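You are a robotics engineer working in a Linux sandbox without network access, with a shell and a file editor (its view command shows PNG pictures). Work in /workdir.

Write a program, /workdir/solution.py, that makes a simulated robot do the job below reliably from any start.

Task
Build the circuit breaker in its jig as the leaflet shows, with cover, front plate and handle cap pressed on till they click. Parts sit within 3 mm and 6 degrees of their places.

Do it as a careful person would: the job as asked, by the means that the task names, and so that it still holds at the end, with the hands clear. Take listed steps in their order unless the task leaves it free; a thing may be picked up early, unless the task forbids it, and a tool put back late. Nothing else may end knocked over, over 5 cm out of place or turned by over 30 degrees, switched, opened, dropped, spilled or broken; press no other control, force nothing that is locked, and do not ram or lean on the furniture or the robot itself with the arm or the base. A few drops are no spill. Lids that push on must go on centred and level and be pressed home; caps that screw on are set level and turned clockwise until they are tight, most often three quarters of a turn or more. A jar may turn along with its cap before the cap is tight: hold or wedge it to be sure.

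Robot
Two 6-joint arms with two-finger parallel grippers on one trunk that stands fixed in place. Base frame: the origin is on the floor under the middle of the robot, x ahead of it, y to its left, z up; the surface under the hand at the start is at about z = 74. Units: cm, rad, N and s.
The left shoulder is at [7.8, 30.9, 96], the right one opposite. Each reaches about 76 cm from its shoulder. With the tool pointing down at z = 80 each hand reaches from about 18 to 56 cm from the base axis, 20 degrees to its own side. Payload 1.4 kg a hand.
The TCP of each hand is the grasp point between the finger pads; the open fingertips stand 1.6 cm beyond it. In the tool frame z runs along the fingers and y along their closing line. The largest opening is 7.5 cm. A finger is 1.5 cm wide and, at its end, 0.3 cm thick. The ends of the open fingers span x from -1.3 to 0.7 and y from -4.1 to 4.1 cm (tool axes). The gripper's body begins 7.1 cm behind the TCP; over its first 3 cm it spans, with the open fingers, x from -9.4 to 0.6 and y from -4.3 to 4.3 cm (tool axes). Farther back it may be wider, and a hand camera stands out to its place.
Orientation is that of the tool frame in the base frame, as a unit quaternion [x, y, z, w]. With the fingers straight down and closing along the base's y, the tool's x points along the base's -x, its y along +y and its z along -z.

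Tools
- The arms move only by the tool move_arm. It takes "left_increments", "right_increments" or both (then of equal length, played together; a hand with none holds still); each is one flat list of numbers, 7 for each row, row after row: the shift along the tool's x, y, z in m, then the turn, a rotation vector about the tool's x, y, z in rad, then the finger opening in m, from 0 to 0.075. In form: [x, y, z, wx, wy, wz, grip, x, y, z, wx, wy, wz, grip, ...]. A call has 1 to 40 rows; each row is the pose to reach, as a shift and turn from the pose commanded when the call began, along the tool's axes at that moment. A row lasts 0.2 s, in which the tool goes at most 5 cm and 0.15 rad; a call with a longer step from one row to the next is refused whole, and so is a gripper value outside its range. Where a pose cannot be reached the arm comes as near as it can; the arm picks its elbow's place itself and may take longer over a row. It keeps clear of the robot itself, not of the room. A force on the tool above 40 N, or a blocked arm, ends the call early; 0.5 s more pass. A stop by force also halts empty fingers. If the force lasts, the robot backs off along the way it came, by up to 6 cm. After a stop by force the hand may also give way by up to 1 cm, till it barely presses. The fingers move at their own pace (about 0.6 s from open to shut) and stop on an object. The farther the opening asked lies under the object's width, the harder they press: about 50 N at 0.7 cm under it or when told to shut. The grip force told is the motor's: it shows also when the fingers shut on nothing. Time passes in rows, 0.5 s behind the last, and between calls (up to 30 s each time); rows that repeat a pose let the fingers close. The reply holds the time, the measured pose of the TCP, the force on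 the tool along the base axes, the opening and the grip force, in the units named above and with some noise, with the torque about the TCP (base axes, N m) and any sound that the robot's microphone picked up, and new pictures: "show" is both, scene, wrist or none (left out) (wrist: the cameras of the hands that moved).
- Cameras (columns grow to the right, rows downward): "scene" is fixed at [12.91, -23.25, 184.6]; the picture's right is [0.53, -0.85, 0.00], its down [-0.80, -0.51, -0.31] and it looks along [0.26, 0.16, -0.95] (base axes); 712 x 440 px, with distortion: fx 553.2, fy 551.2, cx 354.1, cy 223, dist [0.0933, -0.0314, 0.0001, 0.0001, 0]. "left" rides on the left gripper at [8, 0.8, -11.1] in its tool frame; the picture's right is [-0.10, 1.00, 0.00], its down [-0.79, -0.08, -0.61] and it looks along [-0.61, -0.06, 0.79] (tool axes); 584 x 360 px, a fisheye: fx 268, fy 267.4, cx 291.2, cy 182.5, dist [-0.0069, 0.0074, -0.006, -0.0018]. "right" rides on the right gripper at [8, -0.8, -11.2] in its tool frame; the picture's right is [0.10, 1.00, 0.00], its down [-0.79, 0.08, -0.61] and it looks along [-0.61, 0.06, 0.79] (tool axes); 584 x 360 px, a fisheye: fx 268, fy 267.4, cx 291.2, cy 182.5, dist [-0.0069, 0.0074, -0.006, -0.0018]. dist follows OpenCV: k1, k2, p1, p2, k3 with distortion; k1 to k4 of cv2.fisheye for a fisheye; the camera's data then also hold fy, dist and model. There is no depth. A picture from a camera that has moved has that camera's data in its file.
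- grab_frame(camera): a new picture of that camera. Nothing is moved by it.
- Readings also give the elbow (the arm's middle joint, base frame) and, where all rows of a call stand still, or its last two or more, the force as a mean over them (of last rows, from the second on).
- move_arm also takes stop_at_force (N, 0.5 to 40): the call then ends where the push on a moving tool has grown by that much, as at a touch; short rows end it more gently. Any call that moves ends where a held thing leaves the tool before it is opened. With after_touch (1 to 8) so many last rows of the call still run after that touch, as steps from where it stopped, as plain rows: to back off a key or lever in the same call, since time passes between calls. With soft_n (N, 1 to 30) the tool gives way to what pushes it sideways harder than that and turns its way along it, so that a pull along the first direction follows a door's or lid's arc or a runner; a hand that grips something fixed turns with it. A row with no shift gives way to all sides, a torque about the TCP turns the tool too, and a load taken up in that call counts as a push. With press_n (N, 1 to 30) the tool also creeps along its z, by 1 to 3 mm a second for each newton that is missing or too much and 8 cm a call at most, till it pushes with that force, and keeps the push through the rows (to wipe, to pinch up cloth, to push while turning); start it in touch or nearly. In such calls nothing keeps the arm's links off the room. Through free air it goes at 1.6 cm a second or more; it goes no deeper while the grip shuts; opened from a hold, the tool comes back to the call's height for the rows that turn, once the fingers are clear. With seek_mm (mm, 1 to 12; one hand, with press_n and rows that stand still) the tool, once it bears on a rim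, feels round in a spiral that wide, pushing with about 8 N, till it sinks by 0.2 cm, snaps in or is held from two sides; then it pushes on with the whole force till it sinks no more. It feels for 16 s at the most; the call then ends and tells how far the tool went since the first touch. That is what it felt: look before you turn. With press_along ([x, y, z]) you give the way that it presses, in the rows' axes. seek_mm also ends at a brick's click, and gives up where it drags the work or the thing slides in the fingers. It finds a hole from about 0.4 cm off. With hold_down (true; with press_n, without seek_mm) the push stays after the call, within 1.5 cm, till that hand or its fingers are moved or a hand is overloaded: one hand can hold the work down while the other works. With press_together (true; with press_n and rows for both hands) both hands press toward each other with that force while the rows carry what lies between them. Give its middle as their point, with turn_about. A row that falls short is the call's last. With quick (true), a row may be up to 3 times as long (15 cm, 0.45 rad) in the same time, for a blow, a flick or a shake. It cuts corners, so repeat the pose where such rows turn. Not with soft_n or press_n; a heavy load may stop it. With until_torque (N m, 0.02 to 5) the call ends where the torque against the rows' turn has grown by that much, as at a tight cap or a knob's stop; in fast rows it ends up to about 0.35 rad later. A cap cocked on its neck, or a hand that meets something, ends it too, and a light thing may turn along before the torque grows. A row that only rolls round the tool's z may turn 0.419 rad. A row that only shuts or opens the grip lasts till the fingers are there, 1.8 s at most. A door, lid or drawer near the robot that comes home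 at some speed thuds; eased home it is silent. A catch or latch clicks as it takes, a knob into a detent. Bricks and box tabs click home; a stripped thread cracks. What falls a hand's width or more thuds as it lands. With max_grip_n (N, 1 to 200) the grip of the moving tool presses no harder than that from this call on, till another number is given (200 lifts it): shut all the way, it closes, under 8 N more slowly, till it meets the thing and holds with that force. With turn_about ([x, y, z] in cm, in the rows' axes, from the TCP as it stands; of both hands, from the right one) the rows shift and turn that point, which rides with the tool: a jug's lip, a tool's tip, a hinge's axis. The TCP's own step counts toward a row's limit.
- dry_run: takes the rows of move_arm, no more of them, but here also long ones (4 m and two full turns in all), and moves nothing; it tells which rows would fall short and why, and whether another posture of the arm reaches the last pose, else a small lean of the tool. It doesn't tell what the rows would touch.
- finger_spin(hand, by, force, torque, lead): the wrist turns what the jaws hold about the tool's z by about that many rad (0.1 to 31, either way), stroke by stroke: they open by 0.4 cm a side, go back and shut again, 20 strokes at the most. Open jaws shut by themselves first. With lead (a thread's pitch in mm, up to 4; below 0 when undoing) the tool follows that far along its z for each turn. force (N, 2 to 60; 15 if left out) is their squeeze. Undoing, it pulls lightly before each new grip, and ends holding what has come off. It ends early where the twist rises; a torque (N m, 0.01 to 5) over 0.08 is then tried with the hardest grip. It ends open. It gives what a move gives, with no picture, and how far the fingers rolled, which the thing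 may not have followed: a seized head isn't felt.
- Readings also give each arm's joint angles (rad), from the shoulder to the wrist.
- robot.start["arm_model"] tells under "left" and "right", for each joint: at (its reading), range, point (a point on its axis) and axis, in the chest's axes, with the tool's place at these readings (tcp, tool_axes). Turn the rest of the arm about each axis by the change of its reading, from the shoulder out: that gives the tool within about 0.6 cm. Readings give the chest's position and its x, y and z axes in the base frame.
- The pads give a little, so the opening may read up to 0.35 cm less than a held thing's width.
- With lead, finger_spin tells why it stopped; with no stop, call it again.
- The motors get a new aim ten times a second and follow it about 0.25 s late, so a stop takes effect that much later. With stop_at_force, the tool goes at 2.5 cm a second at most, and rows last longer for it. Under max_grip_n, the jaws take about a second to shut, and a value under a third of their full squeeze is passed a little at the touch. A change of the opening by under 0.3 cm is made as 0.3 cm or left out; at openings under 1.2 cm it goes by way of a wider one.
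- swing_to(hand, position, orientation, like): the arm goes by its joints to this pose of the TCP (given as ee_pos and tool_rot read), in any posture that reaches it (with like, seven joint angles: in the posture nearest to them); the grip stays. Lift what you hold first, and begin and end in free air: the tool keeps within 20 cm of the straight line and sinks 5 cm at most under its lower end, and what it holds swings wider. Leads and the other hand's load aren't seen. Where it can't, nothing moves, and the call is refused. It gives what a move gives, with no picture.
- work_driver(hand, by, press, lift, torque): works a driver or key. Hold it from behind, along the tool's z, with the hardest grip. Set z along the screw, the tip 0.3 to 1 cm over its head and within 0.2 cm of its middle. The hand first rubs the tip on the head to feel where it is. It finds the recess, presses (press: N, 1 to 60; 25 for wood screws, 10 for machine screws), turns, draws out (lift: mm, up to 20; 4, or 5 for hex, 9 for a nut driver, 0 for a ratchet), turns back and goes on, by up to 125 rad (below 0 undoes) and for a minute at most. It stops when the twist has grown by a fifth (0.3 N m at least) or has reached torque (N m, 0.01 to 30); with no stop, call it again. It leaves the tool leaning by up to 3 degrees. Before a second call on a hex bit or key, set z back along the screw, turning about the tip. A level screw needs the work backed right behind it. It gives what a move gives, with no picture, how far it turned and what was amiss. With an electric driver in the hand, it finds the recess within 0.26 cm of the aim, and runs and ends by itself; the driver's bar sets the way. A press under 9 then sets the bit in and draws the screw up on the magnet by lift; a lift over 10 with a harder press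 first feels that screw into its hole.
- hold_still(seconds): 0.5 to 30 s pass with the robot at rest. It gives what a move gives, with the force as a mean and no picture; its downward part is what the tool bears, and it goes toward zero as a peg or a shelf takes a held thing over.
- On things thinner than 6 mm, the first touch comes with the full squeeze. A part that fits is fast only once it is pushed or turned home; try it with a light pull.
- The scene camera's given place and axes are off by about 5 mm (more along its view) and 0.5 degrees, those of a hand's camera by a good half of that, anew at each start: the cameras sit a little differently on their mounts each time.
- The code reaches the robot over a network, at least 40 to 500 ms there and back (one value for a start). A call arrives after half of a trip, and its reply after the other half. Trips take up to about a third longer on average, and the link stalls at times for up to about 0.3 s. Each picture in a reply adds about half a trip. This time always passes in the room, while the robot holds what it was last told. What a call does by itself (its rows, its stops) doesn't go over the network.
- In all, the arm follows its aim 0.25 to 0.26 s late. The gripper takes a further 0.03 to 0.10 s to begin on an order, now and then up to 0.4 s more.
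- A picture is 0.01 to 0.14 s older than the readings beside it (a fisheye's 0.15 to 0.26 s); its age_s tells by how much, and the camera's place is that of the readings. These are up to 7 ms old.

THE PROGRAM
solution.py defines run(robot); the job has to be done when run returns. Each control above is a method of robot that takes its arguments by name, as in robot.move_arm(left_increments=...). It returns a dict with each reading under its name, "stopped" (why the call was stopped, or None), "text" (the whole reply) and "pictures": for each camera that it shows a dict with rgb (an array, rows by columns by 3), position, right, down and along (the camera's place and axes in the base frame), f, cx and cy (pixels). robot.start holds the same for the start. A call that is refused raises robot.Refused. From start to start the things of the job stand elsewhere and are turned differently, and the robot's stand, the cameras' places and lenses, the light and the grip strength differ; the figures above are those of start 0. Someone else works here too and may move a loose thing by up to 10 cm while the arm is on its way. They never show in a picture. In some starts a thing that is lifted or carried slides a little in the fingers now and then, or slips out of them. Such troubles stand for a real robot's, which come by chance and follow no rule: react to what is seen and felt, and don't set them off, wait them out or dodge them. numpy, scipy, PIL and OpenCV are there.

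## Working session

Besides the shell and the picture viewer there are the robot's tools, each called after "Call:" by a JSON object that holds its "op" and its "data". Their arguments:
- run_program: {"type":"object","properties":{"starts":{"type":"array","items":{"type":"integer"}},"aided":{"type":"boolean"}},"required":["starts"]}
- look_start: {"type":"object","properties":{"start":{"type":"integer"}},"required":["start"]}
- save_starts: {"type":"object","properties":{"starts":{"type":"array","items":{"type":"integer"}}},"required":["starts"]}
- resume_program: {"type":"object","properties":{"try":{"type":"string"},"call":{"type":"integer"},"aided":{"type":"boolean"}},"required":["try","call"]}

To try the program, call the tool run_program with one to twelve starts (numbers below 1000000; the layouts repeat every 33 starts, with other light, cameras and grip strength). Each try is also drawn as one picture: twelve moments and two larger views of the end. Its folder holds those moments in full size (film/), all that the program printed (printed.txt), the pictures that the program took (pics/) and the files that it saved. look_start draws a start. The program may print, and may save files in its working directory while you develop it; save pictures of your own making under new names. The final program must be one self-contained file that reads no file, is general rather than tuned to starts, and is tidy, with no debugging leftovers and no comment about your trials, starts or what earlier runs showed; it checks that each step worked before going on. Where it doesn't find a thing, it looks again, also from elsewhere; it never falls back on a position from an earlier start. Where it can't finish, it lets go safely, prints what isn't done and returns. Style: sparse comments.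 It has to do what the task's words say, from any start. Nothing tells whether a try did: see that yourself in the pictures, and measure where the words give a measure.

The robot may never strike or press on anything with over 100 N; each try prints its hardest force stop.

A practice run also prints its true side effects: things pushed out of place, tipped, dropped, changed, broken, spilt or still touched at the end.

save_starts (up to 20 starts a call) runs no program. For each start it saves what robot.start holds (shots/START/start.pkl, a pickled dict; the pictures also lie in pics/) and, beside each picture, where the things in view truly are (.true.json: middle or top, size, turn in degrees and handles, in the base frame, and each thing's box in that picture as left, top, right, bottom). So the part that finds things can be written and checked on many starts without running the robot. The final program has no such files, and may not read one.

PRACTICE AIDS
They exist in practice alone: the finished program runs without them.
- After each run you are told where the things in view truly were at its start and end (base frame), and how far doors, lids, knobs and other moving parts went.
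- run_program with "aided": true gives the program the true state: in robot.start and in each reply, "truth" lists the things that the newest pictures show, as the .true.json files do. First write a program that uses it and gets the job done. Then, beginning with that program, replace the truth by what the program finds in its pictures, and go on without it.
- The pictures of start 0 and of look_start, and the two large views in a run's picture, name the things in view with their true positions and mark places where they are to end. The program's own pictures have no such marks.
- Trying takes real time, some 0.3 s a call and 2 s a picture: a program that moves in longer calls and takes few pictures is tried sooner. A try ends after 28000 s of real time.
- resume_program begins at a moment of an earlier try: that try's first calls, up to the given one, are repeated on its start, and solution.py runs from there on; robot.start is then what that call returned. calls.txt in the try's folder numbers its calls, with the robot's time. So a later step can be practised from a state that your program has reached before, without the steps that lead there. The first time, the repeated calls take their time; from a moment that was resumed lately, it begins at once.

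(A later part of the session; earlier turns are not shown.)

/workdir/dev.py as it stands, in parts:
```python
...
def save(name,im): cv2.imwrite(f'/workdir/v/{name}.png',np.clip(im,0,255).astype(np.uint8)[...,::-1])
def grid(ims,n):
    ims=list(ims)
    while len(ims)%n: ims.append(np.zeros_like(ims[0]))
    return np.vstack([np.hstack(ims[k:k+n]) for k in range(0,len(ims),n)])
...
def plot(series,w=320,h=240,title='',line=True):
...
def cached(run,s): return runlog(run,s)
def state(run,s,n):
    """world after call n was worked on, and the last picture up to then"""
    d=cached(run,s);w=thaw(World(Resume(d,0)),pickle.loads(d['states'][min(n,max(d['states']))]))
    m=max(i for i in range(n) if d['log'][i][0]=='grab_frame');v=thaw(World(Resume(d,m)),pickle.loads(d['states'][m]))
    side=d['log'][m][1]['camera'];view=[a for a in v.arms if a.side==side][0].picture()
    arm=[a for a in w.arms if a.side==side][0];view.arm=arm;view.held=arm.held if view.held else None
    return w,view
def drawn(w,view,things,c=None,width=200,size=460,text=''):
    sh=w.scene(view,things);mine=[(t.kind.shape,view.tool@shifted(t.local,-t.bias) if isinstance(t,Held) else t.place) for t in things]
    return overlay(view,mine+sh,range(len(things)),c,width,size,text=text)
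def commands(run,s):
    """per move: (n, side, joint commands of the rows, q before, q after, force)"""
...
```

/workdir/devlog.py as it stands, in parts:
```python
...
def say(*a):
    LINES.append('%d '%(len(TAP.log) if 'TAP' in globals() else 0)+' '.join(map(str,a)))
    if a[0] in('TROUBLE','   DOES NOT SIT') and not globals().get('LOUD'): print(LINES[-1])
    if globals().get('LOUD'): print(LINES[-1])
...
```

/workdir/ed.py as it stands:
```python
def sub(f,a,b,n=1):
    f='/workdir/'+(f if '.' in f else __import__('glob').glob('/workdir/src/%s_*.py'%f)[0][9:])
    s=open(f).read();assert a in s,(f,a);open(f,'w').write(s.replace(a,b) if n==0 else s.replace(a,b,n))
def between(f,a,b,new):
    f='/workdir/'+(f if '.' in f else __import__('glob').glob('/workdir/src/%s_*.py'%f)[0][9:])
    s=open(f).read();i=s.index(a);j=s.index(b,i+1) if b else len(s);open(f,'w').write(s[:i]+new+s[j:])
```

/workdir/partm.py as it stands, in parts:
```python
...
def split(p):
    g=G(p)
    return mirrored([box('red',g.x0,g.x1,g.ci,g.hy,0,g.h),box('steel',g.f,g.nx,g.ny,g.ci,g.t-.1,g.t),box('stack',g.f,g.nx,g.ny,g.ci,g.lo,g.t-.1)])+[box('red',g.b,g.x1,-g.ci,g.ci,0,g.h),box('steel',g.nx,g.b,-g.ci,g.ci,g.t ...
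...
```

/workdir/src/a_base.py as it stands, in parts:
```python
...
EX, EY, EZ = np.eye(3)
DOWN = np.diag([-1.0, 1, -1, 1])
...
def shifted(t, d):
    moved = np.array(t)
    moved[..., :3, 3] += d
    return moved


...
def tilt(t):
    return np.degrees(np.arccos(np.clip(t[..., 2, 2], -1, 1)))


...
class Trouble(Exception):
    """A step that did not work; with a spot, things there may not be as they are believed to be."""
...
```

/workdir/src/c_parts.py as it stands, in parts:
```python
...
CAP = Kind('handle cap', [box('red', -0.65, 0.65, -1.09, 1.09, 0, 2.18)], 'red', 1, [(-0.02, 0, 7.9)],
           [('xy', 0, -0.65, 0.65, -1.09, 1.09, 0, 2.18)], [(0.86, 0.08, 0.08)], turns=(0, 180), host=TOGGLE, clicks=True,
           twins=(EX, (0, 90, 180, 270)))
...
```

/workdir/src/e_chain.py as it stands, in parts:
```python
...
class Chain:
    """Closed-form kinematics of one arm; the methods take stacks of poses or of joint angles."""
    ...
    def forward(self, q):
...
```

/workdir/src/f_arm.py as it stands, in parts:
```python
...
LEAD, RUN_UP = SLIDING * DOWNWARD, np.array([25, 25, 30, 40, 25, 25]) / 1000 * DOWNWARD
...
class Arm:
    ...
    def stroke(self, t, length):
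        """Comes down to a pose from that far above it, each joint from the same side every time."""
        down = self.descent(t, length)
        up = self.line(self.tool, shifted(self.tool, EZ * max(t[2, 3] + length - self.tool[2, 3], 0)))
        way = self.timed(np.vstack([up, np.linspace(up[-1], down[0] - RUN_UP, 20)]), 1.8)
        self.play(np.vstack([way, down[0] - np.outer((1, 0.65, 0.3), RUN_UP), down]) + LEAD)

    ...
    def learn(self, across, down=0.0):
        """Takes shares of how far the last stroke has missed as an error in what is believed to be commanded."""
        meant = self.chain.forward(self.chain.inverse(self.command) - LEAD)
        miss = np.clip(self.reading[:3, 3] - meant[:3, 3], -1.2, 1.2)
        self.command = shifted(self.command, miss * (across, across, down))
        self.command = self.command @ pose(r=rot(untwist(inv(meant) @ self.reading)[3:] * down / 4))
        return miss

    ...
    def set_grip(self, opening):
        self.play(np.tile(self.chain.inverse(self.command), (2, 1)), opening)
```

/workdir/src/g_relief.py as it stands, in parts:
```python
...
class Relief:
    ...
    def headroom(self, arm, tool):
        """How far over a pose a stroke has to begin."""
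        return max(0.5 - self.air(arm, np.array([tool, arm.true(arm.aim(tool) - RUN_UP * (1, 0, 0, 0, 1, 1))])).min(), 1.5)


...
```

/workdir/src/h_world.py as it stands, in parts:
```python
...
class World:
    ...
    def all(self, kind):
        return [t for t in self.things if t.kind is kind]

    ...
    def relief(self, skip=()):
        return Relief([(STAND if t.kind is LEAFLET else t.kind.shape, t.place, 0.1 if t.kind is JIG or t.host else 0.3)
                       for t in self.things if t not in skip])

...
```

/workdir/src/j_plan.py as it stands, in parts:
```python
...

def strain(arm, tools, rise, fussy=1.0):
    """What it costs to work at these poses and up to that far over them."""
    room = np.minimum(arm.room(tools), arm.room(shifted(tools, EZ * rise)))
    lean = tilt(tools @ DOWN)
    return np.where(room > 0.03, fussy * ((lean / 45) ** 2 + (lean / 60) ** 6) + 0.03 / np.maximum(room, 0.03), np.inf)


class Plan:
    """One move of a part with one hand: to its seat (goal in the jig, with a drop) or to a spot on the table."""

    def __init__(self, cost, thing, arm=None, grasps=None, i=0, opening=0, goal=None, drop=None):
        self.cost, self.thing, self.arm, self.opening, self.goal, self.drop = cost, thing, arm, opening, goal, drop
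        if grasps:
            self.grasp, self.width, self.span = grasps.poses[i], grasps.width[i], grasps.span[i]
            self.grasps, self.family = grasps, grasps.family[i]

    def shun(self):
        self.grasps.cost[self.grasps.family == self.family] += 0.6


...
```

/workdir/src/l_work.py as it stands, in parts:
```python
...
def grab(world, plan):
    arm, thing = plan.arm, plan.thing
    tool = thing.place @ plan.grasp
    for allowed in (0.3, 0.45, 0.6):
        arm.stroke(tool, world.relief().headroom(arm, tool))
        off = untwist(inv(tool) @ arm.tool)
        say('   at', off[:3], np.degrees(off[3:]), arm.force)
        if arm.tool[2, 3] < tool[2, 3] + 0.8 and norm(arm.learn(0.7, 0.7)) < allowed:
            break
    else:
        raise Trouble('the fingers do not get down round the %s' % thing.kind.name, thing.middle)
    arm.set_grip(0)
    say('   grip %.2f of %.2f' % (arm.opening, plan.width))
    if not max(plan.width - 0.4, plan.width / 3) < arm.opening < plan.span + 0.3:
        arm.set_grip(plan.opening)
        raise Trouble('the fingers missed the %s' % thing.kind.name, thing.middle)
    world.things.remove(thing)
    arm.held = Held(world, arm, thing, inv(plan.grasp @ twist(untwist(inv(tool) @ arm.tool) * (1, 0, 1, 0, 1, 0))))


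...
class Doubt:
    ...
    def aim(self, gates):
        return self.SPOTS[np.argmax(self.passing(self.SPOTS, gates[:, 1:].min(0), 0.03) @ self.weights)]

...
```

```bash
cd /workdir && cat devlog.py dev.py ed.py build.sh py; cat t19.py t20.py
```

```text
import pickle, time, traceback, sys, os
np.set_printoptions(precision=2,suppress=True,linewidth=170)
LINES=[];WORLDS=[]
_init=World.__init__
def _new(w,r): _init(w,r);WORLDS.append(w)
World.__init__=_new
def say(*a):
    LINES.append('%d '%(len(TAP.log) if 'TAP' in globals() else 0)+' '.join(map(str,a)))
    if a[0] in('TROUBLE','   DOES NOT SIT') and not globals().get('LOUD'): print(LINES[-1])
    if globals().get('LOUD'): print(LINES[-1])
def describe(w,p):
    g=p.grasp;a=p.thing.place@g;b=(w.all(JIG)[0].place@p.goal if p.drop is not None else p.goal)@g
    return '%s %s %s%s%.0f/%.0f%s=%.1f'%(p.thing.kind.name[:4],p.thing.middle[:2].round(),p.arm.side[0].upper(),'xy'[int(abs(g[1,1])>.5)],tilt(a@DOWN),tilt(b@DOWN),'>%s'%p.goal[:2,3].round() if p.drop is None else 'd%.1f'%p.drop if p.drop>0 else '',p.cost)
class Tap:
    def __init__(s, robot): s.r=robot;s.start=robot.start;s.Refused=robot.Refused;s.log=[];s.extra={};s.marks={};s.states={}
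    def __getattr__(s, name):
        def call(**kw):
            if WORLDS: s.states[len(s.log)]=pickle.dumps(freeze(WORLDS[-1],True))
            r=getattr(s.r,name)(**kw);s.log.append((name,kw,dict(r)));return r
        return call
    def dump(s):
        pickle.dump(dict(start=dict(s.start),log=s.log,extra=s.extra,marks=s.marks,states=s.states),open('log.pkl','wb'));open('say.txt','w').write('\n'.join(LINES)+'\n')
def freeze(w,light=False):
    things=list({id(t):t for t in w.things+[s.thing for s in w.sightings]+[t.host for t in w.things if t.host]}.values())
    ix=lambda t:[id(x) for x in things].index(id(t))
    return dict(things=[(t.kind.name,t.local.copy(),ix(t.host) if t.host else None,t in w.things,{k:v for k,v in vars(t).items() if k not in('kind','local','host')}) for t in things],
        arms=[{k:(v if k!='held' or not v else (v.kind.name,{k:x for k,x in vars(v).items() if k!='kind'})) for k,v in vars(a).items() if k not in('robot','chain')} for a in w.arms],
        sightings=[(w.arms.index(s.arm),ix(s.thing),{k:v for k,v in vars(s).items() if k not in('arm','thing')}) for s in w.sightings if not light],
        more={k:v for k,v in vars(w).items() if k not in('arms','things','sightings')})
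def thaw(w,d):
    K={k.name:k for k in globals().values() if isinstance(k,Kind) and k is not FULL_RACK}
    T=[Thing(K[n],l) for n,l,*_ in d['things']]
    for t,(_,_,h,_,m) in zip(T,d['things']): t.host=None if h is None else T[h];vars(t).update(m)
    w.things=[t for t,x in zip(T,d['things']) if x[3]];w.sightings=[]
    for a,v in zip(w.arms,d['arms']):
        vars(a).update(v)
        if 'command' not in v: a.command=a.chain.forward(a.q+a.lag)
        if a.held: n,m=a.held;a.held=Held.__new__(Held);vars(a.held).update(m);a.held.kind=K[n]
    for a,t,v in d['sightings']:
        s=Sighting.__new__(Sighting);vars(s).update(v);s.arm,s.thing=w.arms[a],T[t];w.sightings.append(s)
    vars(w).update(d['more']);return w
def mark(w,tag):
    say('MARK',*tag)
    if 'TAP' in globals(): TAP.marks[len(TAP.log)]=(tag,pickle.loads(pickle.dumps(freeze(w))))
if 'run' in globals():
  _run=run
  def run(robot):
    global TAP
    TAP=Tap(robot);t0=time.time();c0=time.process_time()
    if robot.start.get('time_s',9)>1:
        f,n=open('/workdir/resume.txt').read().split();n=int(n)
        d=pickle.load(open('/workdir/runs/%s/log.pkl'%f,'rb'));print('resumed',f,n)
        TAP.start=d['start'];TAP.log=d['log'][:n];TAP.marks={k:v for k,v in d['marks'].items() if k<=n};TAP.states={k:v for k,v in d.get('states',{}).items() if k<=n}
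        globals()['take_stock']=lambda w:thaw(w,d['marks'][n][1])
    try: _run(TAP)
    except Exception: traceback.print_exc(limit=-3,file=sys.stdout)
    print('calls',len(TAP.log),'pictures',sum(n=='grab_frame' for n,_,_ in TAP.log),'real',round(time.time()-t0),'cpu',round(time.process_time()-c0))
    TAP.dump()
import pickle,sys,os,glob,json,time
for f in sorted(glob.glob('/workdir/src/*.py')): exec(compile(open(f).read(),f,'exec'))
exec(compile(open('/workdir/devlog.py').read(),'devlog.py','exec'));LOUD=True
np.set_printoptions(precision=2,suppress=True,linewidth=170)
def load(run): return pickle.load(open(glob.glob(f'/workdir/runs/{run:03d}_*/log.pkl')[0],'rb'))
def pic(l): return list(l['pictures'].values())[0]
def start(i): return pickle.load(open(f'/workdir/shots/{i}/start.pkl','rb'))
def save(name,im): cv2.imwrite(f'/workdir/v/{name}.png',np.clip(im,0,255).astype(np.uint8)[...,::-1])
def grid(ims,n):
    ims=list(ims)
    while len(ims)%n: ims.append(np.zeros_like(ims[0]))
    return np.vstack([np.hstack(ims[k:k+n]) for k in range(0,len(ims),n)])
def overlay(view,things,ks=None,c=None,w=160,size=460,gamma=.75,text='',reach=2):
    ks=range(len(things)) if ks is None else ks
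    if c is None: c=view.pixels(apply(things[ks[0]][1],things[ks[0]][0].centre))[0]
    s=size/w;o=np.array(c)-w/2
    M=np.array([[s,0,-o[0]*s],[0,s,-o[1]*s]])
    im=cv2.warpAffine(view.rgb,M,(size,size),flags=cv2.INTER_CUBIC)
    im=np.ascontiguousarray((np.clip(im/255,0,1)**gamma*255).astype(np.uint8))
    for k in ks:
        if not len(things[k][0].marks): continue
        ol=Outline(view,things,k);off,wt,_=ol.measure(things[k][1],reach)
        uv=(view.pixels(apply(things[k][1],ol.marks))-o)*s
        for u,f,ww in zip(uv,off,wt):
            cv2.circle(im,(int(u[0]*16),int(u[1]*16)),16,(255,0,255) if ww==0 or abs(f)>1 else (0,255,255),-1,cv2.LINE_AA,4)
    cv2.putText(im,str(text),(3,14),0,.5,(255,255,0),1)
    return im
def plot(series,w=320,h=240,title='',line=True):
    im=np.full((h,w,3),255,np.uint8);X=np.concatenate([np.asarray(s[0],float) for s in series]);Y=np.concatenate([np.asarray(s[1],float) for s in series])
    x0,x1,y0,y1=X.min(),X.max()+1e-9,Y.min(),Y.max()+1e-9
    f=lambda x,y:(int(35+(x-x0)/(x1-x0)*(w-45)),int(h-20-(y-y0)/(y1-y0)*(h-40)))
    if y0<0<y1: cv2.line(im,f(x0,0),f(x1,0),(190,190,190))
    if x0<0<x1: cv2.line(im,f(0,y0),f(0,y1),(190,190,190))
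    for (x,y),c in zip(series,[(0,0,220),(220,0,0),(0,150,0),(200,120,0),(150,0,150),(0,0,0)]*5):
        p=[f(a,b) for a,b in zip(x,y)]
        for a,b in zip(p,p[1:]):
            if line: cv2.line(im,a,b,tuple((k+400)//3 for k in c),1,cv2.LINE_AA)
        for a in p: cv2.circle(im,a,2,c,-1)
    for t,p in ((f'{y1:.3g}',(0,22)),(f'{y0:.3g}',(0,h-20)),(f'{x0:.3g}',(30,h-4)),(f'{x1:.3g}',(w-40,h-4)),(title,(60,12))): cv2.putText(im,t,p,0,.4,(0,0,0))
    return im
def runlog(run,s=None): return pickle.load(open(glob.glob(f'/workdir/runs/{run:03d}_start{s if s is not None else "*"}/log.pkl')[0],'rb'))
class Replay:
    class Refused(Exception): pass
    def __init__(s,d): s.start=d['start'];s.log=d['log'];s.n=0
    def __getattr__(s,name):
        def call(**kw):
            if s.n>=len(s.log): raise SystemExit('log ends')
            n,k,r=s.log[s.n];s.n+=1
            assert n==name,(s.n,n,name)
            return r
        return call
def truth(s):
    T={}
    for c in ('scene','left','right'):
        j=json.load(open(f'/workdir/shots/{s%33}/pics/000_{c}.true.json'));j=j if isinstance(j,list) else j.get('things',j)
        for t in j: T[(t['name'],tuple(t['centre']))]=t
    return list(T.values())
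def surveyed(f,fn=None):
    d=pickle.load(open(f+'/log.pkl','rb'));G=[r for n,k,r in d['log'] if n=='grab_frame']
    class R:
        start=d['start']
        def grab_frame(s,camera): return G.pop(0)
    w=World(R());w.look=lambda arm,*a:[arm.picture()] if G and arm.side in G[0]['pictures'] else []
    return w,(fn or survey)(w)
class Resume(Replay):
    def __init__(s,d,n): Replay.__init__(s,d);s.n=n
def at(run,s,n):
    """world as of the last mark at or before call n, with a replaying robot"""
    d=runlog(run,s);m=max(k for k in d['marks'] if k<=n);r=Resume(d,m);w=thaw(World(r),d['marks'][m][1]);return w,r,d['marks'][m][0]

@functools.lru_cache(4)
def cached(run,s): return runlog(run,s)
def state(run,s,n):
    """world after call n was worked on, and the last picture up to then"""
    d=cached(run,s);w=thaw(World(Resume(d,0)),pickle.loads(d['states'][min(n,max(d['states']))]))
    m=max(i for i in range(n) if d['log'][i][0]=='grab_frame');v=thaw(World(Resume(d,m)),pickle.loads(d['states'][m]))
    side=d['log'][m][1]['camera'];view=[a for a in v.arms if a.side==side][0].picture()
    arm=[a for a in w.arms if a.side==side][0];view.arm=arm;view.held=arm.held if view.held else None
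    return w,view
def drawn(w,view,things,c=None,width=200,size=460,text=''):
    sh=w.scene(view,things);mine=[(t.kind.shape,view.tool@shifted(t.local,-t.bias) if isinstance(t,Held) else t.place) for t in things]
    return overlay(view,mine+sh,range(len(things)),c,width,size,text=text)
def commands(run,s):
    """per move: (n, side, joint commands of the rows, q before, q after, force)"""
    d=cached(run,s);st=d['start'];out=[];C={h:Chain(st,h) for h in('left','right')}
    rd=lambda r,h:pose(r[h+'_ee_pos'],Rotation.from_quat(r[h+'_tool_rot']).as_matrix())
    T={h:rd(st,h) for h in C};Q={h:C[h].inverse(T[h]) for h in C}
    for n,(name,kw,r) in enumerate(d['log']):
        if name!='move_arm': continue
        h='left' if 'left_increments' in kw else 'right';R=np.reshape(kw[h+'_increments'],(-1,7))
        P=np.array([T[h]]+[T[h]@pose(x[:3]*100,rot(x[3:6])) for x in R]);q=C[h].inverse(rd(r,h))
        out.append((n+1,h,C[h].inverse(P),Q[h],q,np.array(r[h+'_wrist_force'])));Q[h]=q
        T[h]=rd(r,h) if r['stopped'] or 'out of reach' in r['text'] else P[-1]
    return out
import re
def pecks(run,s):
    """(n, kind, seat, off(6), z commanded, force, last of its round)"""
    out=[];L=open('/workdir/runs/%03d_start%d/say.txt'%(run,s)).read().split('\n');K={k.name:k for k in ORDER}
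    for i,l in enumerate(L):
        m=re.match(r'\d+ ([a-z ]+) \[([^\]]*)\] \w+ \[',l)
        if m and m[1] in K: kind=K[m[1]];p=np.array(m[2].split(),float);seat=min(kind.seats,key=lambda t:norm(t[:3,3]-p))
        if ' peck ' in l:
            v=[np.array(x.split(),float) for x in re.findall(r'\[([^\]]*)\]',l)]
            out.append((int(l.split()[0]),kind,seat,np.r_[v[1],np.radians(v[2])],float(re.search(r'\] (-?[\d.]+) \[',l)[1]),v[3],' peck ' not in L[i+1]))
    return out
def world_at(run,s,n):
    d=cached(run,s);return thaw(World(Resume(d,0)),pickle.loads(d['states'][min(n,max(d['states']))]))
def sub(f,a,b,n=1):
    f='/workdir/'+(f if '.' in f else __import__('glob').glob('/workdir/src/%s_*.py'%f)[0][9:])
    s=open(f).read();assert a in s,(f,a);open(f,'w').write(s.replace(a,b) if n==0 else s.replace(a,b,n))
def between(f,a,b,new):
    f='/workdir/'+(f if '.' in f else __import__('glob').glob('/workdir/src/%s_*.py'%f)[0][9:])
    s=open(f).read();i=s.index(a);j=s.index(b,i+1) if b else len(s);open(f,'w').write(s[:i]+new+s[j:])
#!/bin/bash
cd /workdir; cat src/*.py "$@" > solution.py
#!/bin/bash
cd /workdir; export OMP_NUM_THREADS=1 OPENBLAS_NUM_THREADS=1; cat > q_tmp$$.py; (echo "from dev import *"; cat q_tmp$$.py) > q_$$.py; rm q_tmp$$.py; python q_$$.py "$@"; mv q_$$.py /tmp/last_q.py
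from t6 import *
def made(x,y):
    w=World(R0(0));jig=Thing(JIG,pose((x,y,74)));rack=Thing(RACK,pose((x,y+34,74)))
    w.things=[jig,rack,Thing(LEAFLET,pose((x+23,y+10,74)))]+[Thing(BARRIER,s,rack) for s in RACK.seats]+[Thing(k,s,jig) for k in ORDER[:-1] for s in k.seats]
    return w
if __name__=='__main__':
  for x,y in ((40,-20),(40,-15),(40,-10),(40,-5),(45,-15),(45,-10),(45,-5),(50,-20),(50,-15),(50,-10),(50,-5),(55,-5)):
    w=made(x,y);o=[]
    for seat in BARRIER.seats:
        s=seatings(w,BARRIER,seat);P=[direct(w,t,s) for t in w.all(BARRIER)]
        o.append(show(w,cheapest(P)).split('@')[0]+'('+' '.join('%.0f'%p.cost for p in P)+') seat '+'/'.join('%.1f'%c.min() for _,_,c,_ in s))
    print(x,y,' | '.join(o))
from dev import *
import dev
dev.LOUD=False
def feats(v):
    g=np.log(v.rgb+15);g=g-cv2.GaussianBlur(g,(0,0),2.5)
    return (g/np.sqrt(cv2.GaussianBlur((g**2).sum(2),(0,0),4)+.002)[...,None]).astype(np.float32)
def shift(w,v0,v1,held):
    uv=np.stack(np.meshgrid(np.arange(120,460),np.arange(60,330)),-1)
    wh=cast([(held.kind.shape,v0.tool@shifted(held.local,-held.bias)),(hand(round(v0.opening,1)),v0.tool)],v0.place[:3,3],v0.rays(uv))[3].reshape(uv.shape[:2])
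    m=cv2.dilate((wh==0).astype(np.uint8),np.ones((3,3),np.uint8))*(cv2.dilate((wh==1).astype(np.uint8),np.ones((5,5),np.uint8))==0)
    a=feats(v0)[60:330,120:460]*m[...,None];b=feats(v1)[35:355,114:466]
    r=cv2.matchTemplate(b,a,cv2.TM_CCORR)/np.sqrt((a**2).sum()*cv2.matchTemplate((b**2).sum(2),m.astype(np.float32),cv2.TM_CCORR))
    i,j=np.unravel_index(r.argmax(),r.shape);d=0
    if 0<i<50: d=.5*(r[i-1,j]-r[i+1,j])/(r[i-1,j]-2*r[i,j]+r[i+1,j])
    return r.max(),r[24:27,5:8].max(),i-25+d,j-6
for run,s in ((16,59),(16,38),(16,40),(16,48)):
    L=open('runs/%03d_start%d/say.txt'%(run,s)).read().split('\n');o=[]
    for l in L:
        p=l.split()
        if len(p)>1 and p[1]=='held': n0=int(p[0]);w0,v0=state(run,s,n0);h=v0.arm.held;first=True
        if len(p)>1 and p[1]=='hand' and first:
            first=False;w,v=state(run,s,int(p[0]));r=shift(w,v0,v,h)
            x=[np.array(x.split(),float) for x in re.findall(r'\[([^\]]*)\]',l)]
            o.append('%s%s r%.2f d%.1f|%.0fdeg m%s'%(h.kind.name[:4],p[0],r[0],r[2],x[1][1],p[-1]))
    print(s,'; '.join(o))
```

```bash
cd /workdir; grep -n -E "^(27[6-9]|28[0-9]) " runs/016_start38/say.txt | cut -c1-190; echo; grep -n -E "^(12[5-9]|13[0-9]|14[0-9]) " runs/016_start40/say.txt | cut -c1-190
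```

```text
235:277    sight 0.68+0.81 [ 0.02 -0.08  0.06] -0.3
236:277    sight 0.64+0.71 [0.01 0.02 0.09] -0.4
237:277    examine toggle mechanism [11.87 10.76]
238:277 toggle mechanism [-0.28  0.    1.31] togg [28. 20.] Ry20/20=1.5
239:280    rehearsed [-0.04 -0.17 -0.54]
240:281    sight 0.71+0.70 [-0.23 -0.29  0.09] -0.1
241:282    at [-0.57 -0.23 -0.89] [ 0.24 -0.55 -0.16] [0.6 0.1 1.4]
242:283    at [-0.59 -0.21 -0.92] [ 0.35 -0.47 -0.02] [0.8 2.5 0.7]
243:284    at [-0.53 -0.16 -0.92] [ 0.24 -0.71 -0.16] [ 0.  -0.1  1.6]
244:284 TROUBLE the fingers do not get down round the toggle mechanism
245:284 MARK toggle mechanism 1

80:126    jig 0.79 1160 [ 0.12 -0.07 -0.  ] [0.19 0.05 0.05]
81:126    sits 0.96 [-0.05  0.08  0.01] [0.5  0.95 1.16] by size 0.34
82:126 MARK splitter pack 0
83:126 splitter pack [4.7 0.  1.8] spli [29. 16.] Ry10/10d0.1=1.3
84:128    rehearsed [-0.28 -0.36 -1.16]
85:129    rehearsed [-0.06 -0.13 -0.42]
86:130    sight 0.88+0.82 [ 0.1  -0.07  0.41] -1.1
87:131    at [-0.3   0.13 -0.93] [0.11 0.11 0.12] [1.  1.8 0.8]
88:132    at [-0.41  0.43 -1.58] [-0.69 -0.32  0.31] [0.8 1.6 0.2]
89:133    at [-0.38  0.31 -1.29] [-0.33  0.13  0.27] [1.  2.7 0.4]
90:133 TROUBLE the fingers do not get down round the splitter pack
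91:133 MARK splitter pack 1
92:140    still there? handle cap [33.99 17.38 75.09] 2.03
93:140    still there? splitter pack [29.02 15.87 75.97] 1.84
94:140    looked again; missing []
95:140 splitter pack [4.7 0.  1.8] spli [29. 16.] Ry10/10d0.0=2.0
96:143    rehearsed [0.05 0.02 0.04]
97:144    sight 0.98+0.83 [-0.03  0.02  0.4 ] 0.0
98:145    at [-0.29  0.32 -1.15] [-0.45  0.03  0.17] [1.  1.6 0.3]
99:146    at [-0.34  0.33 -1.4 ] [-0.46 -0.09  0.17] [1.3 2.1 0.2]
100:147    at [-0.15  0.12 -0.76] [ 0.01 -0.11  0.25] [-1.4 -1.5 -0.1]
101:147 TROUBLE the fingers do not get down round the splitter pack
102:147 MARK splitter pack 2
```

```bash
cd /workdir && ./py <<'E'
for s,a,b in ((38,278,286),(40,126,148)):
    d=cached(16,s);ch={h:Chain(d['start'],h) for h in('left','right')}
    print(s,'limits',ch['right'].limits.T)
    for n,h,C,q0,q1,f in commands(16,s):
        if a<=n<=b:
            c=ch[h];print(n,h[0],len(C),'cmd',C[-1],'q-c mrad',((q1-C[-1])*1000).round(),'miss',c.forward(q1)[:3,3]-c.forward(C[-1]-LEAD)[:3,3],f)
E
```

```text
38 limits [[-2.58 -3.11 -0.21 -1.3  -1.54 -2.06]
 [ 3.02  0.49  2.81  1.78  1.54  2.06]]
278 l 17 cmd [ 1.06 -1.32  1.28  1.61 -0.06  0.07] q-c mrad [-5. 16. -1.  5.  6. -4.] miss [ 0.31 -0.18 -0.82] [-1.2 -2.8 -2.2]
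279 r 30 cmd [ 1.16 -0.55  0.41  1.33 -0.14 -0.39] q-c mrad [ -5. -13.   5.   6.   7.   7.] miss [ 0.45 -0.4  -0.21] [ 0.4 -2.9  0. ]
280 r 10 cmd [ 1.15 -0.57  0.53  1.23 -0.14 -0.39] q-c mrad [  5.   8. -13.  14.   5.   4.] miss [-0.05 -0.17 -0.85] [-2.3 -2.  -1.2]
282 r 23 cmd [ 1.16 -0.49  0.68  0.99 -0.14 -0.37] q-c mrad [  2. -11. -14.  11.   4.   5.] miss [0.17 0.08 0.24] [0.6 0.1 1.4]
283 r 25 cmd [ 1.16 -0.49  0.68  0.99 -0.14 -0.37] q-c mrad [  3. -11. -17.  14.   7.   8.] miss [0.15 0.09 0.28] [0.8 2.5 0.7]
284 r 25 cmd [ 1.16 -0.49  0.68  0.99 -0.14 -0.37] q-c mrad [  3. -19.   1.   1.   3.   6.] miss [0.1  0.03 0.26] [ 0.  -0.1  1.6]
285 r 34 cmd [-1.03 -1.32  1.27  1.55  0.01  0.02] q-c mrad [ 4.  3.  6. -1. -3. -5.] miss [ 0.01  0.09 -0.68] [ 2.2 -1.5  1.1]
286 l 17 cmd [-0.49 -1.52  1.8   1.31 -0.05  0.02] q-c mrad [  9.  11. -15.   8.  11.   9.] miss [ 0.15 -0.08 -0.24] [ 1.1 -0.8  0.5]
40 limits [[-2.58 -3.11 -0.21 -1.3  -1.54 -2.06]
 [ 3.02  0.49  2.81  1.78  1.54  2.06]]
127 r 19 cmd [ 1.1  -0.37  0.25  1.64  0.16  1.27] q-c mrad [-7.  6.  4. -2. -9. -9.] miss [ 0.21 -0.4  -1.06] [-0.6 -3.1 -0.2]
128 r 14 cmd [ 1.09 -0.38  0.36  1.54  0.15  1.26] q-c mrad [ 5. 10. -1.  5.  7.  7.] miss [-0.15 -0.35 -1.16] [ 1.7  4.1 -0.7]
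129 r 15 cmd [ 1.09 -0.35  0.27  1.6   0.15  1.26] q-c mrad [ 4. 17. -4.  4.  6.  8.] miss [-0.12 -0.35 -1.47] [ 2.5  5.4 -0.8]
131 r 14 cmd [ 1.08 -0.34  0.41  1.44  0.15  1.27] q-c mrad [ 2. -1. -8. 11.  5.  7.] miss [ 0.04 -0.26 -0.46] [1.  1.8 0.8]
132 r 19 cmd [ 1.08 -0.34  0.41  1.44  0.15  1.27] q-c mrad [  4. -15.  -6.   7.   7.  11.] miss [0.09 0.03 0.2 ] [0.8 1.6 0.2]
133 r 18 cmd [ 1.08 -0.34  0.41  1.44  0.15  1.27] q-c mrad [  2.  -4. -16.  15.   2.   8.] miss [ 0.09 -0.09 -0.09] [1.  2.7 0.4]
134 r 31 cmd [-1.03 -1.31  1.26  1.62 -0.01  0.05] q-c mrad [ 4. 13. -9.  9. 10.  4.] miss [-0.05 -0.14 -0.56] [ 1.3 -2.   1.5]
135 l 17 cmd [-0.59 -1.41  1.65  1.36 -0.06  0.  ] q-c mrad [10.  5.  1.  1.  1.  7.] miss [ 0.    0.24 -0.51] [ 0.4  0.9 -0.3]
137 l 13 cmd [-0.61 -1.49  1.89  1.12 -0.22 -1.05] q-c mrad [ 5.  6. -1.  1.  7. 11.] miss [-0.14  0.07 -0.49] [1.2 0.2 0. ]
139 l 21 cmd [-0.54 -1.56  1.96  1.11  0.09  1.1 ] q-c mrad [ -6.   4.  -4.   3. -10.  -9.] miss [-0.11  0.01 -0.33] [ 0.6  0.2 -1.1]
141 l 25 cmd [ 1.03 -1.28  1.27  1.64 -0.09  0.02] q-c mrad [ -4. -11.  14. -10.   8.  14.] miss [ 0.21 -0.18 -0.45] [-1.7 -2.1 -1.3]
142 r 29 cmd [ 1.1  -0.27  0.    1.79  0.16  1.28] q-c mrad [ -9. -45.  69. -38. -13.  -7.] miss [ 0.41 -0.17 -0.12] [-0.3 -0.8  1. ]
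143 r 10 cmd [ 1.09 -0.35  0.25  1.62  0.15  1.27] q-c mrad [ 3.  8. 12. -8.  4.  7.] miss [-0.05 -0.29 -1.39] [1.3 4.7 0.3]
145 r 13 cmd [ 1.08 -0.35  0.42  1.44  0.15  1.26] q-c mrad [  3.  -2. -15.  12.   3.   8.] miss [ 0.04 -0.07 -0.21] [1.  1.6 0.3]
146 r 17 cmd [ 1.08 -0.35  0.42  1.44  0.15  1.26] q-c mrad [  3.  -4. -22.  20.   4.   8.] miss [ 0.05 -0.06  0.05] [1.3 2.1 0.2]
147 r 17 cmd [ 1.08 -0.35  0.42  1.44  0.15  1.26] q-c mrad [ 4. -4.  5.  1.  8. 12.] miss [-0.06 -0.25 -0.62] [-1.4 -1.5 -0.1]
148 r 30 cmd [-1.03 -1.31  1.29  1.6  -0.01  0.05] q-c mrad [ 3. 12. -7. 10.  6.  7.] miss [-0.07 -0.07 -0.56] [ 2.8 -2.9  0.4]
```

```bash
cd /workdir && ./py <<'E'
R=[]
for run,s in ((16,59),(16,38),(16,40),(16,48)):
    d=cached(run,s);ch={h:Chain(d['start'],h) for h in('left','right')}
    tag={int(l.split()[0]):l.split()[1] for l in open('runs/%03d_start%d/say.txt'%(run,s)) if len(l.split())>1 and l.split()[1] in('rehearsed','at')}
    for n,h,C,q0,q1,f in commands(run,s):
        if n in tag:
            c=ch[h];m=c.forward(q1)[:3,3]-c.forward(C[-1]-LEAD)[:3,3]
            R.append(np.r_[s,h=='left',tag[n]=='at',C[-1],(C[-1]-C[-5])*1000,(q1-C[-1])*1000,m])
R=np.array(R);print(len(R))
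ims=[]
A=R[R[:,2]==0];B=R[R[:,2]==1]
for j in range(6): ims.append(plot([(A[:,9+j].clip(-80,80),A[:,15+j].clip(-30,30)),(B[:,9+j].clip(-80,80),B[:,15+j].clip(-30,30))],380,260,'res j%d vs last move'%(j+1),False))
ims.append(plot([(A[:,5],A[:,23]),(B[:,5],B[:,23])],380,260,'z miss vs q3',False))
ims.append(plot([(A[:,10],A[:,23]),(B[:,10],B[:,23])],380,260,'z miss vs dq2',False))
ims.append(plot([(R[R[:,0]==s,10],R[R[:,0]==s,23]) for s in (59,38,40,48)],380,260,'z miss vs dq2 by start',False))
save('stroke_stats',grid(ims,3))
E
```

```text
383
```

View /workdir/v/stroke_stats.png

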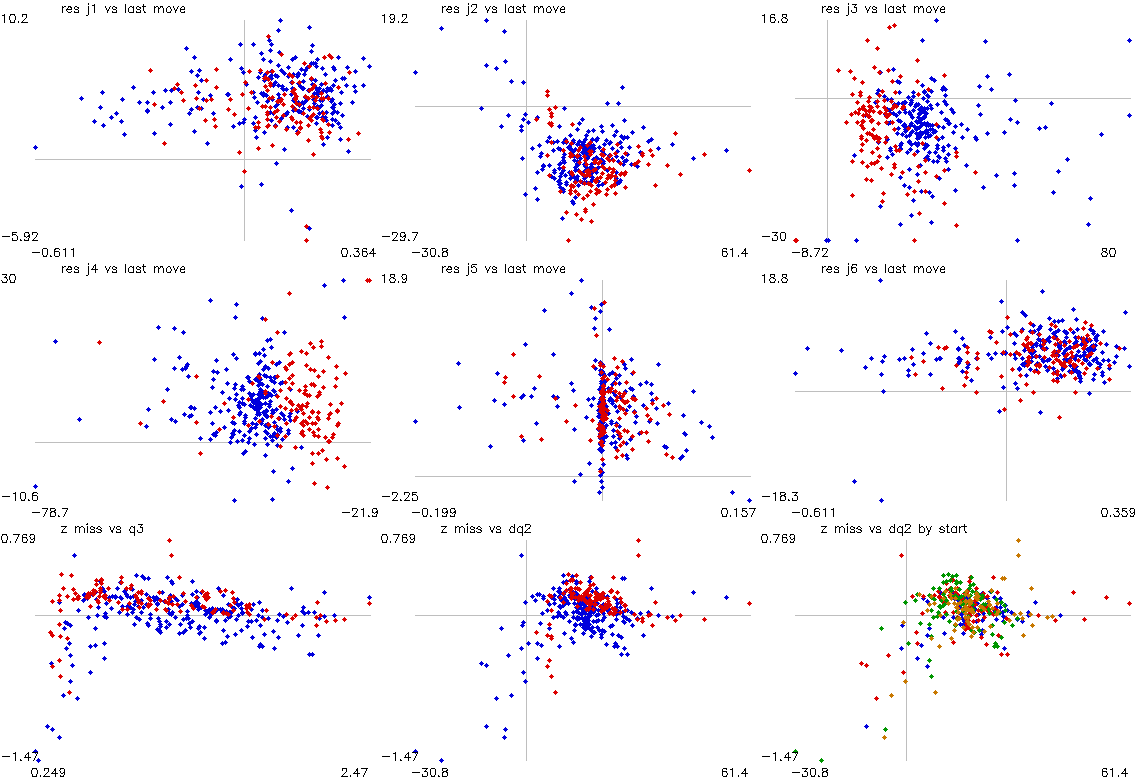

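```bash
cd /workdir && cp -r src src_016 && python - <<'E'
from ed import *
sub('f',"miss = np.clip(self.reading[:3, 3] - meant[:3, 3], -1.2, 1.2)","miss = np.clip(self.reading[:3, 3] - meant[:3, 3], (-1.2, -1.2, -0.45), 1.2)")
between('j',"def strain","class Plan",'''def strain(arm, tools, rise, fussy=1.0):
    """What it costs to work at these poses and up to that far over them."""
    q, lean = arm.aim(tools), tilt(tools @ DOWN)
    room = np.minimum(arm.chain.room(q), arm.room(shifted(tools, EZ * rise)))
    awkward = (lean / 45) ** 2 + (lean / 60) ** 6 + 2 * np.maximum(0.75 - q[..., 2], 0)
    return np.where(room > 0.03, fussy * awkward + 0.03 / np.maximum(room, 0.03), np.inf)


''')
between('l',"    tool = thing.place @ plan.grasp\n    for allowed","    arm.set_grip(0)",'''    tool, high = thing.place @ plan.grasp, np.inf
    for allowed in (0.3, 0.35, 0.5, 0.6, None):
        if not allowed:
            raise Trouble('the fingers do not get down round the %s' % thing.kind.name, thing.middle)
        arm.stroke(tool, world.relief().headroom(arm, tool))
''')
E
git status 2>/dev/null | head -1; grep -n -E "alarm|shunt" runs/016_start59/say.txt | head -20;  grep -n -E "cap" runs/016_start48/say.txt | cut -c1-150 | head -40
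```

```text
241:262 MARK alarm switch 0
243:264    examine alarm switch [8.86 5.82]
244:264 alarm switch [0.   3.42 5.17] alar [ 39. -49.] Rx0/0d0.1=1.3
261:279 MARK shunt release 0
263:281    examine shunt release [6.8  8.58]
264:281 shunt release [ 0.   -3.42  5.17] shun [ 52. -45.] Rx0/0d0.3=1.4
409:436 MARK handle cap 0
411:439    examine handle cap [ 0.  -1.5  0.   0. ]
413:441    examine handle cap [ 0. -3.  0.  0.]
415:443    examine handle cap [-1.5 -4.5  0.   0. ]
417:445    examine handle cap [-1.5 -6.   0.   0. ]
419:447    examine handle cap [-3. -6.  0.  0.]
421:450    examine handle cap [-3.  -7.5  0.   0. ]
422:450    examine handle cap [-3.  -7.5  0.   0. ]
423:450    examine handle cap [-3.  -7.5  0.   0. ]
425:452 TROUBLE the handle cap is not where it was
426:452 MARK handle cap 1
427:459    still there? handle cap [38.31 25.06 75.09] 1.96
430:461    examine handle cap [ 0.  -1.5  0.   0. ]
432:463    examine handle cap [-0.29 -2.99  0.    0.  ]
434:465    examine handle cap [-0.29 -4.49 -1.5   0.  ]
436:467    examine handle cap [-0.29 -5.99 -1.5   0.  ]
438:469    examine handle cap [-0.29 -5.99 -3.    0.  ]
440:472    examine handle cap [-0.29 -7.49 -3.    0.  ]
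441:472    examine handle cap [-0.29 -7.49 -3.    0.  ]
442:472    examine handle cap [-0.29 -7.49 -3.    0.  ]
444:474 TROUBLE the handle cap is not where it was
445:474 MARK handle cap 2
446:481    still there? handle cap [38.38 25.03 75.09] 1.94
449:483    examine handle cap [ 0.  -1.5  0.   0. ]
451:485    examine handle cap [ 0. -3.  0.  0.]
453:487    examine handle cap [-1.5 -4.5  0.   0. ]
455:489    examine handle cap [-1.5 -6.   0.   0. ]
457:491    examine handle cap [-3. -6.  0.  0.]
459:494    examine handle cap [-3.  -7.5  0.   0. ]
460:494    examine handle cap [-3.  -7.5  0.   0. ]
461:494    examine handle cap [-3.  -7.5  0.   0. ]
463:496 TROUBLE the handle cap is not where it was
464:496 MARK handle cap 3
465:503    still there? handle cap [38.39 25.01 75.09] 1.99
468:505    examine handle cap [-1.5  0.   0.   0. ]
470:507    examine handle cap [-3.  0.  0.  0.]
472:509    examine handle cap [-4.39  0.    0.   -1.5 ]
474:511    examine handle cap [-5.89  0.    0.   -1.5 ]
476:513    examine handle cap [-5.89  0.    0.   -2.83]
478:516    examine handle cap [-7.39  0.    0.   -2.83]
```

```bash
cd /workdir && ./py <<'E'
ims=[]
for run,s,ns in ((16,48,(439,441,443,445,447,450)),):
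  for n in ns:
    w,v=state(run,s,n);c=w.all(CAP)[0];ims.append(drawn(w,v,[c],width=90,size=300,text=str(n)))
L=[l for l in open('runs/016_start38/say.txt') if 'examine handle' in l]+[l for l in open('runs/016_start40/say.txt') if 'examine handle' in l];print(L)
for s in (38,40):
  for l in open('runs/016_start%d/say.txt'%s):
    if 'examine handle' in l and len(ims)<12:
        n=int(l.split()[0]);w,v=state(16,s,n);c=w.all(CAP)[0];ims.append(drawn(w,v,[c],width=90,size=300,text='%d %d'%(s,n)))
save('caps',grid(ims,4))
E
```

```text
['486    examine handle cap [ 0.  -1.5  0.   0. ]\n', '488    examine handle cap [ 0.  -1.5 -1.5  0. ]\n', '490    examine handle cap [ 0.08 -1.5  -1.5   0.  ]\n', '492    examine handle cap [ 0.08 -1.5  -3.    0.  ]\n', '494    examine handle cap [ 0.08 -3.   -3.    0.  ]\n', '497    examine handle cap [ 0.9 -3.  -3.   0. ]\n', '499    examine handle cap [ 0.9 -4.5 -3.   0. ]\n', '501    examine handle cap [ 0.9 -4.5 -3.  -1.5]\n', '630    examine handle cap [ 0.  -1.5 -1.5  0. ]\n', '632    examine handle cap [-1.5  -2.81 -1.5   0.  ]\n']
```

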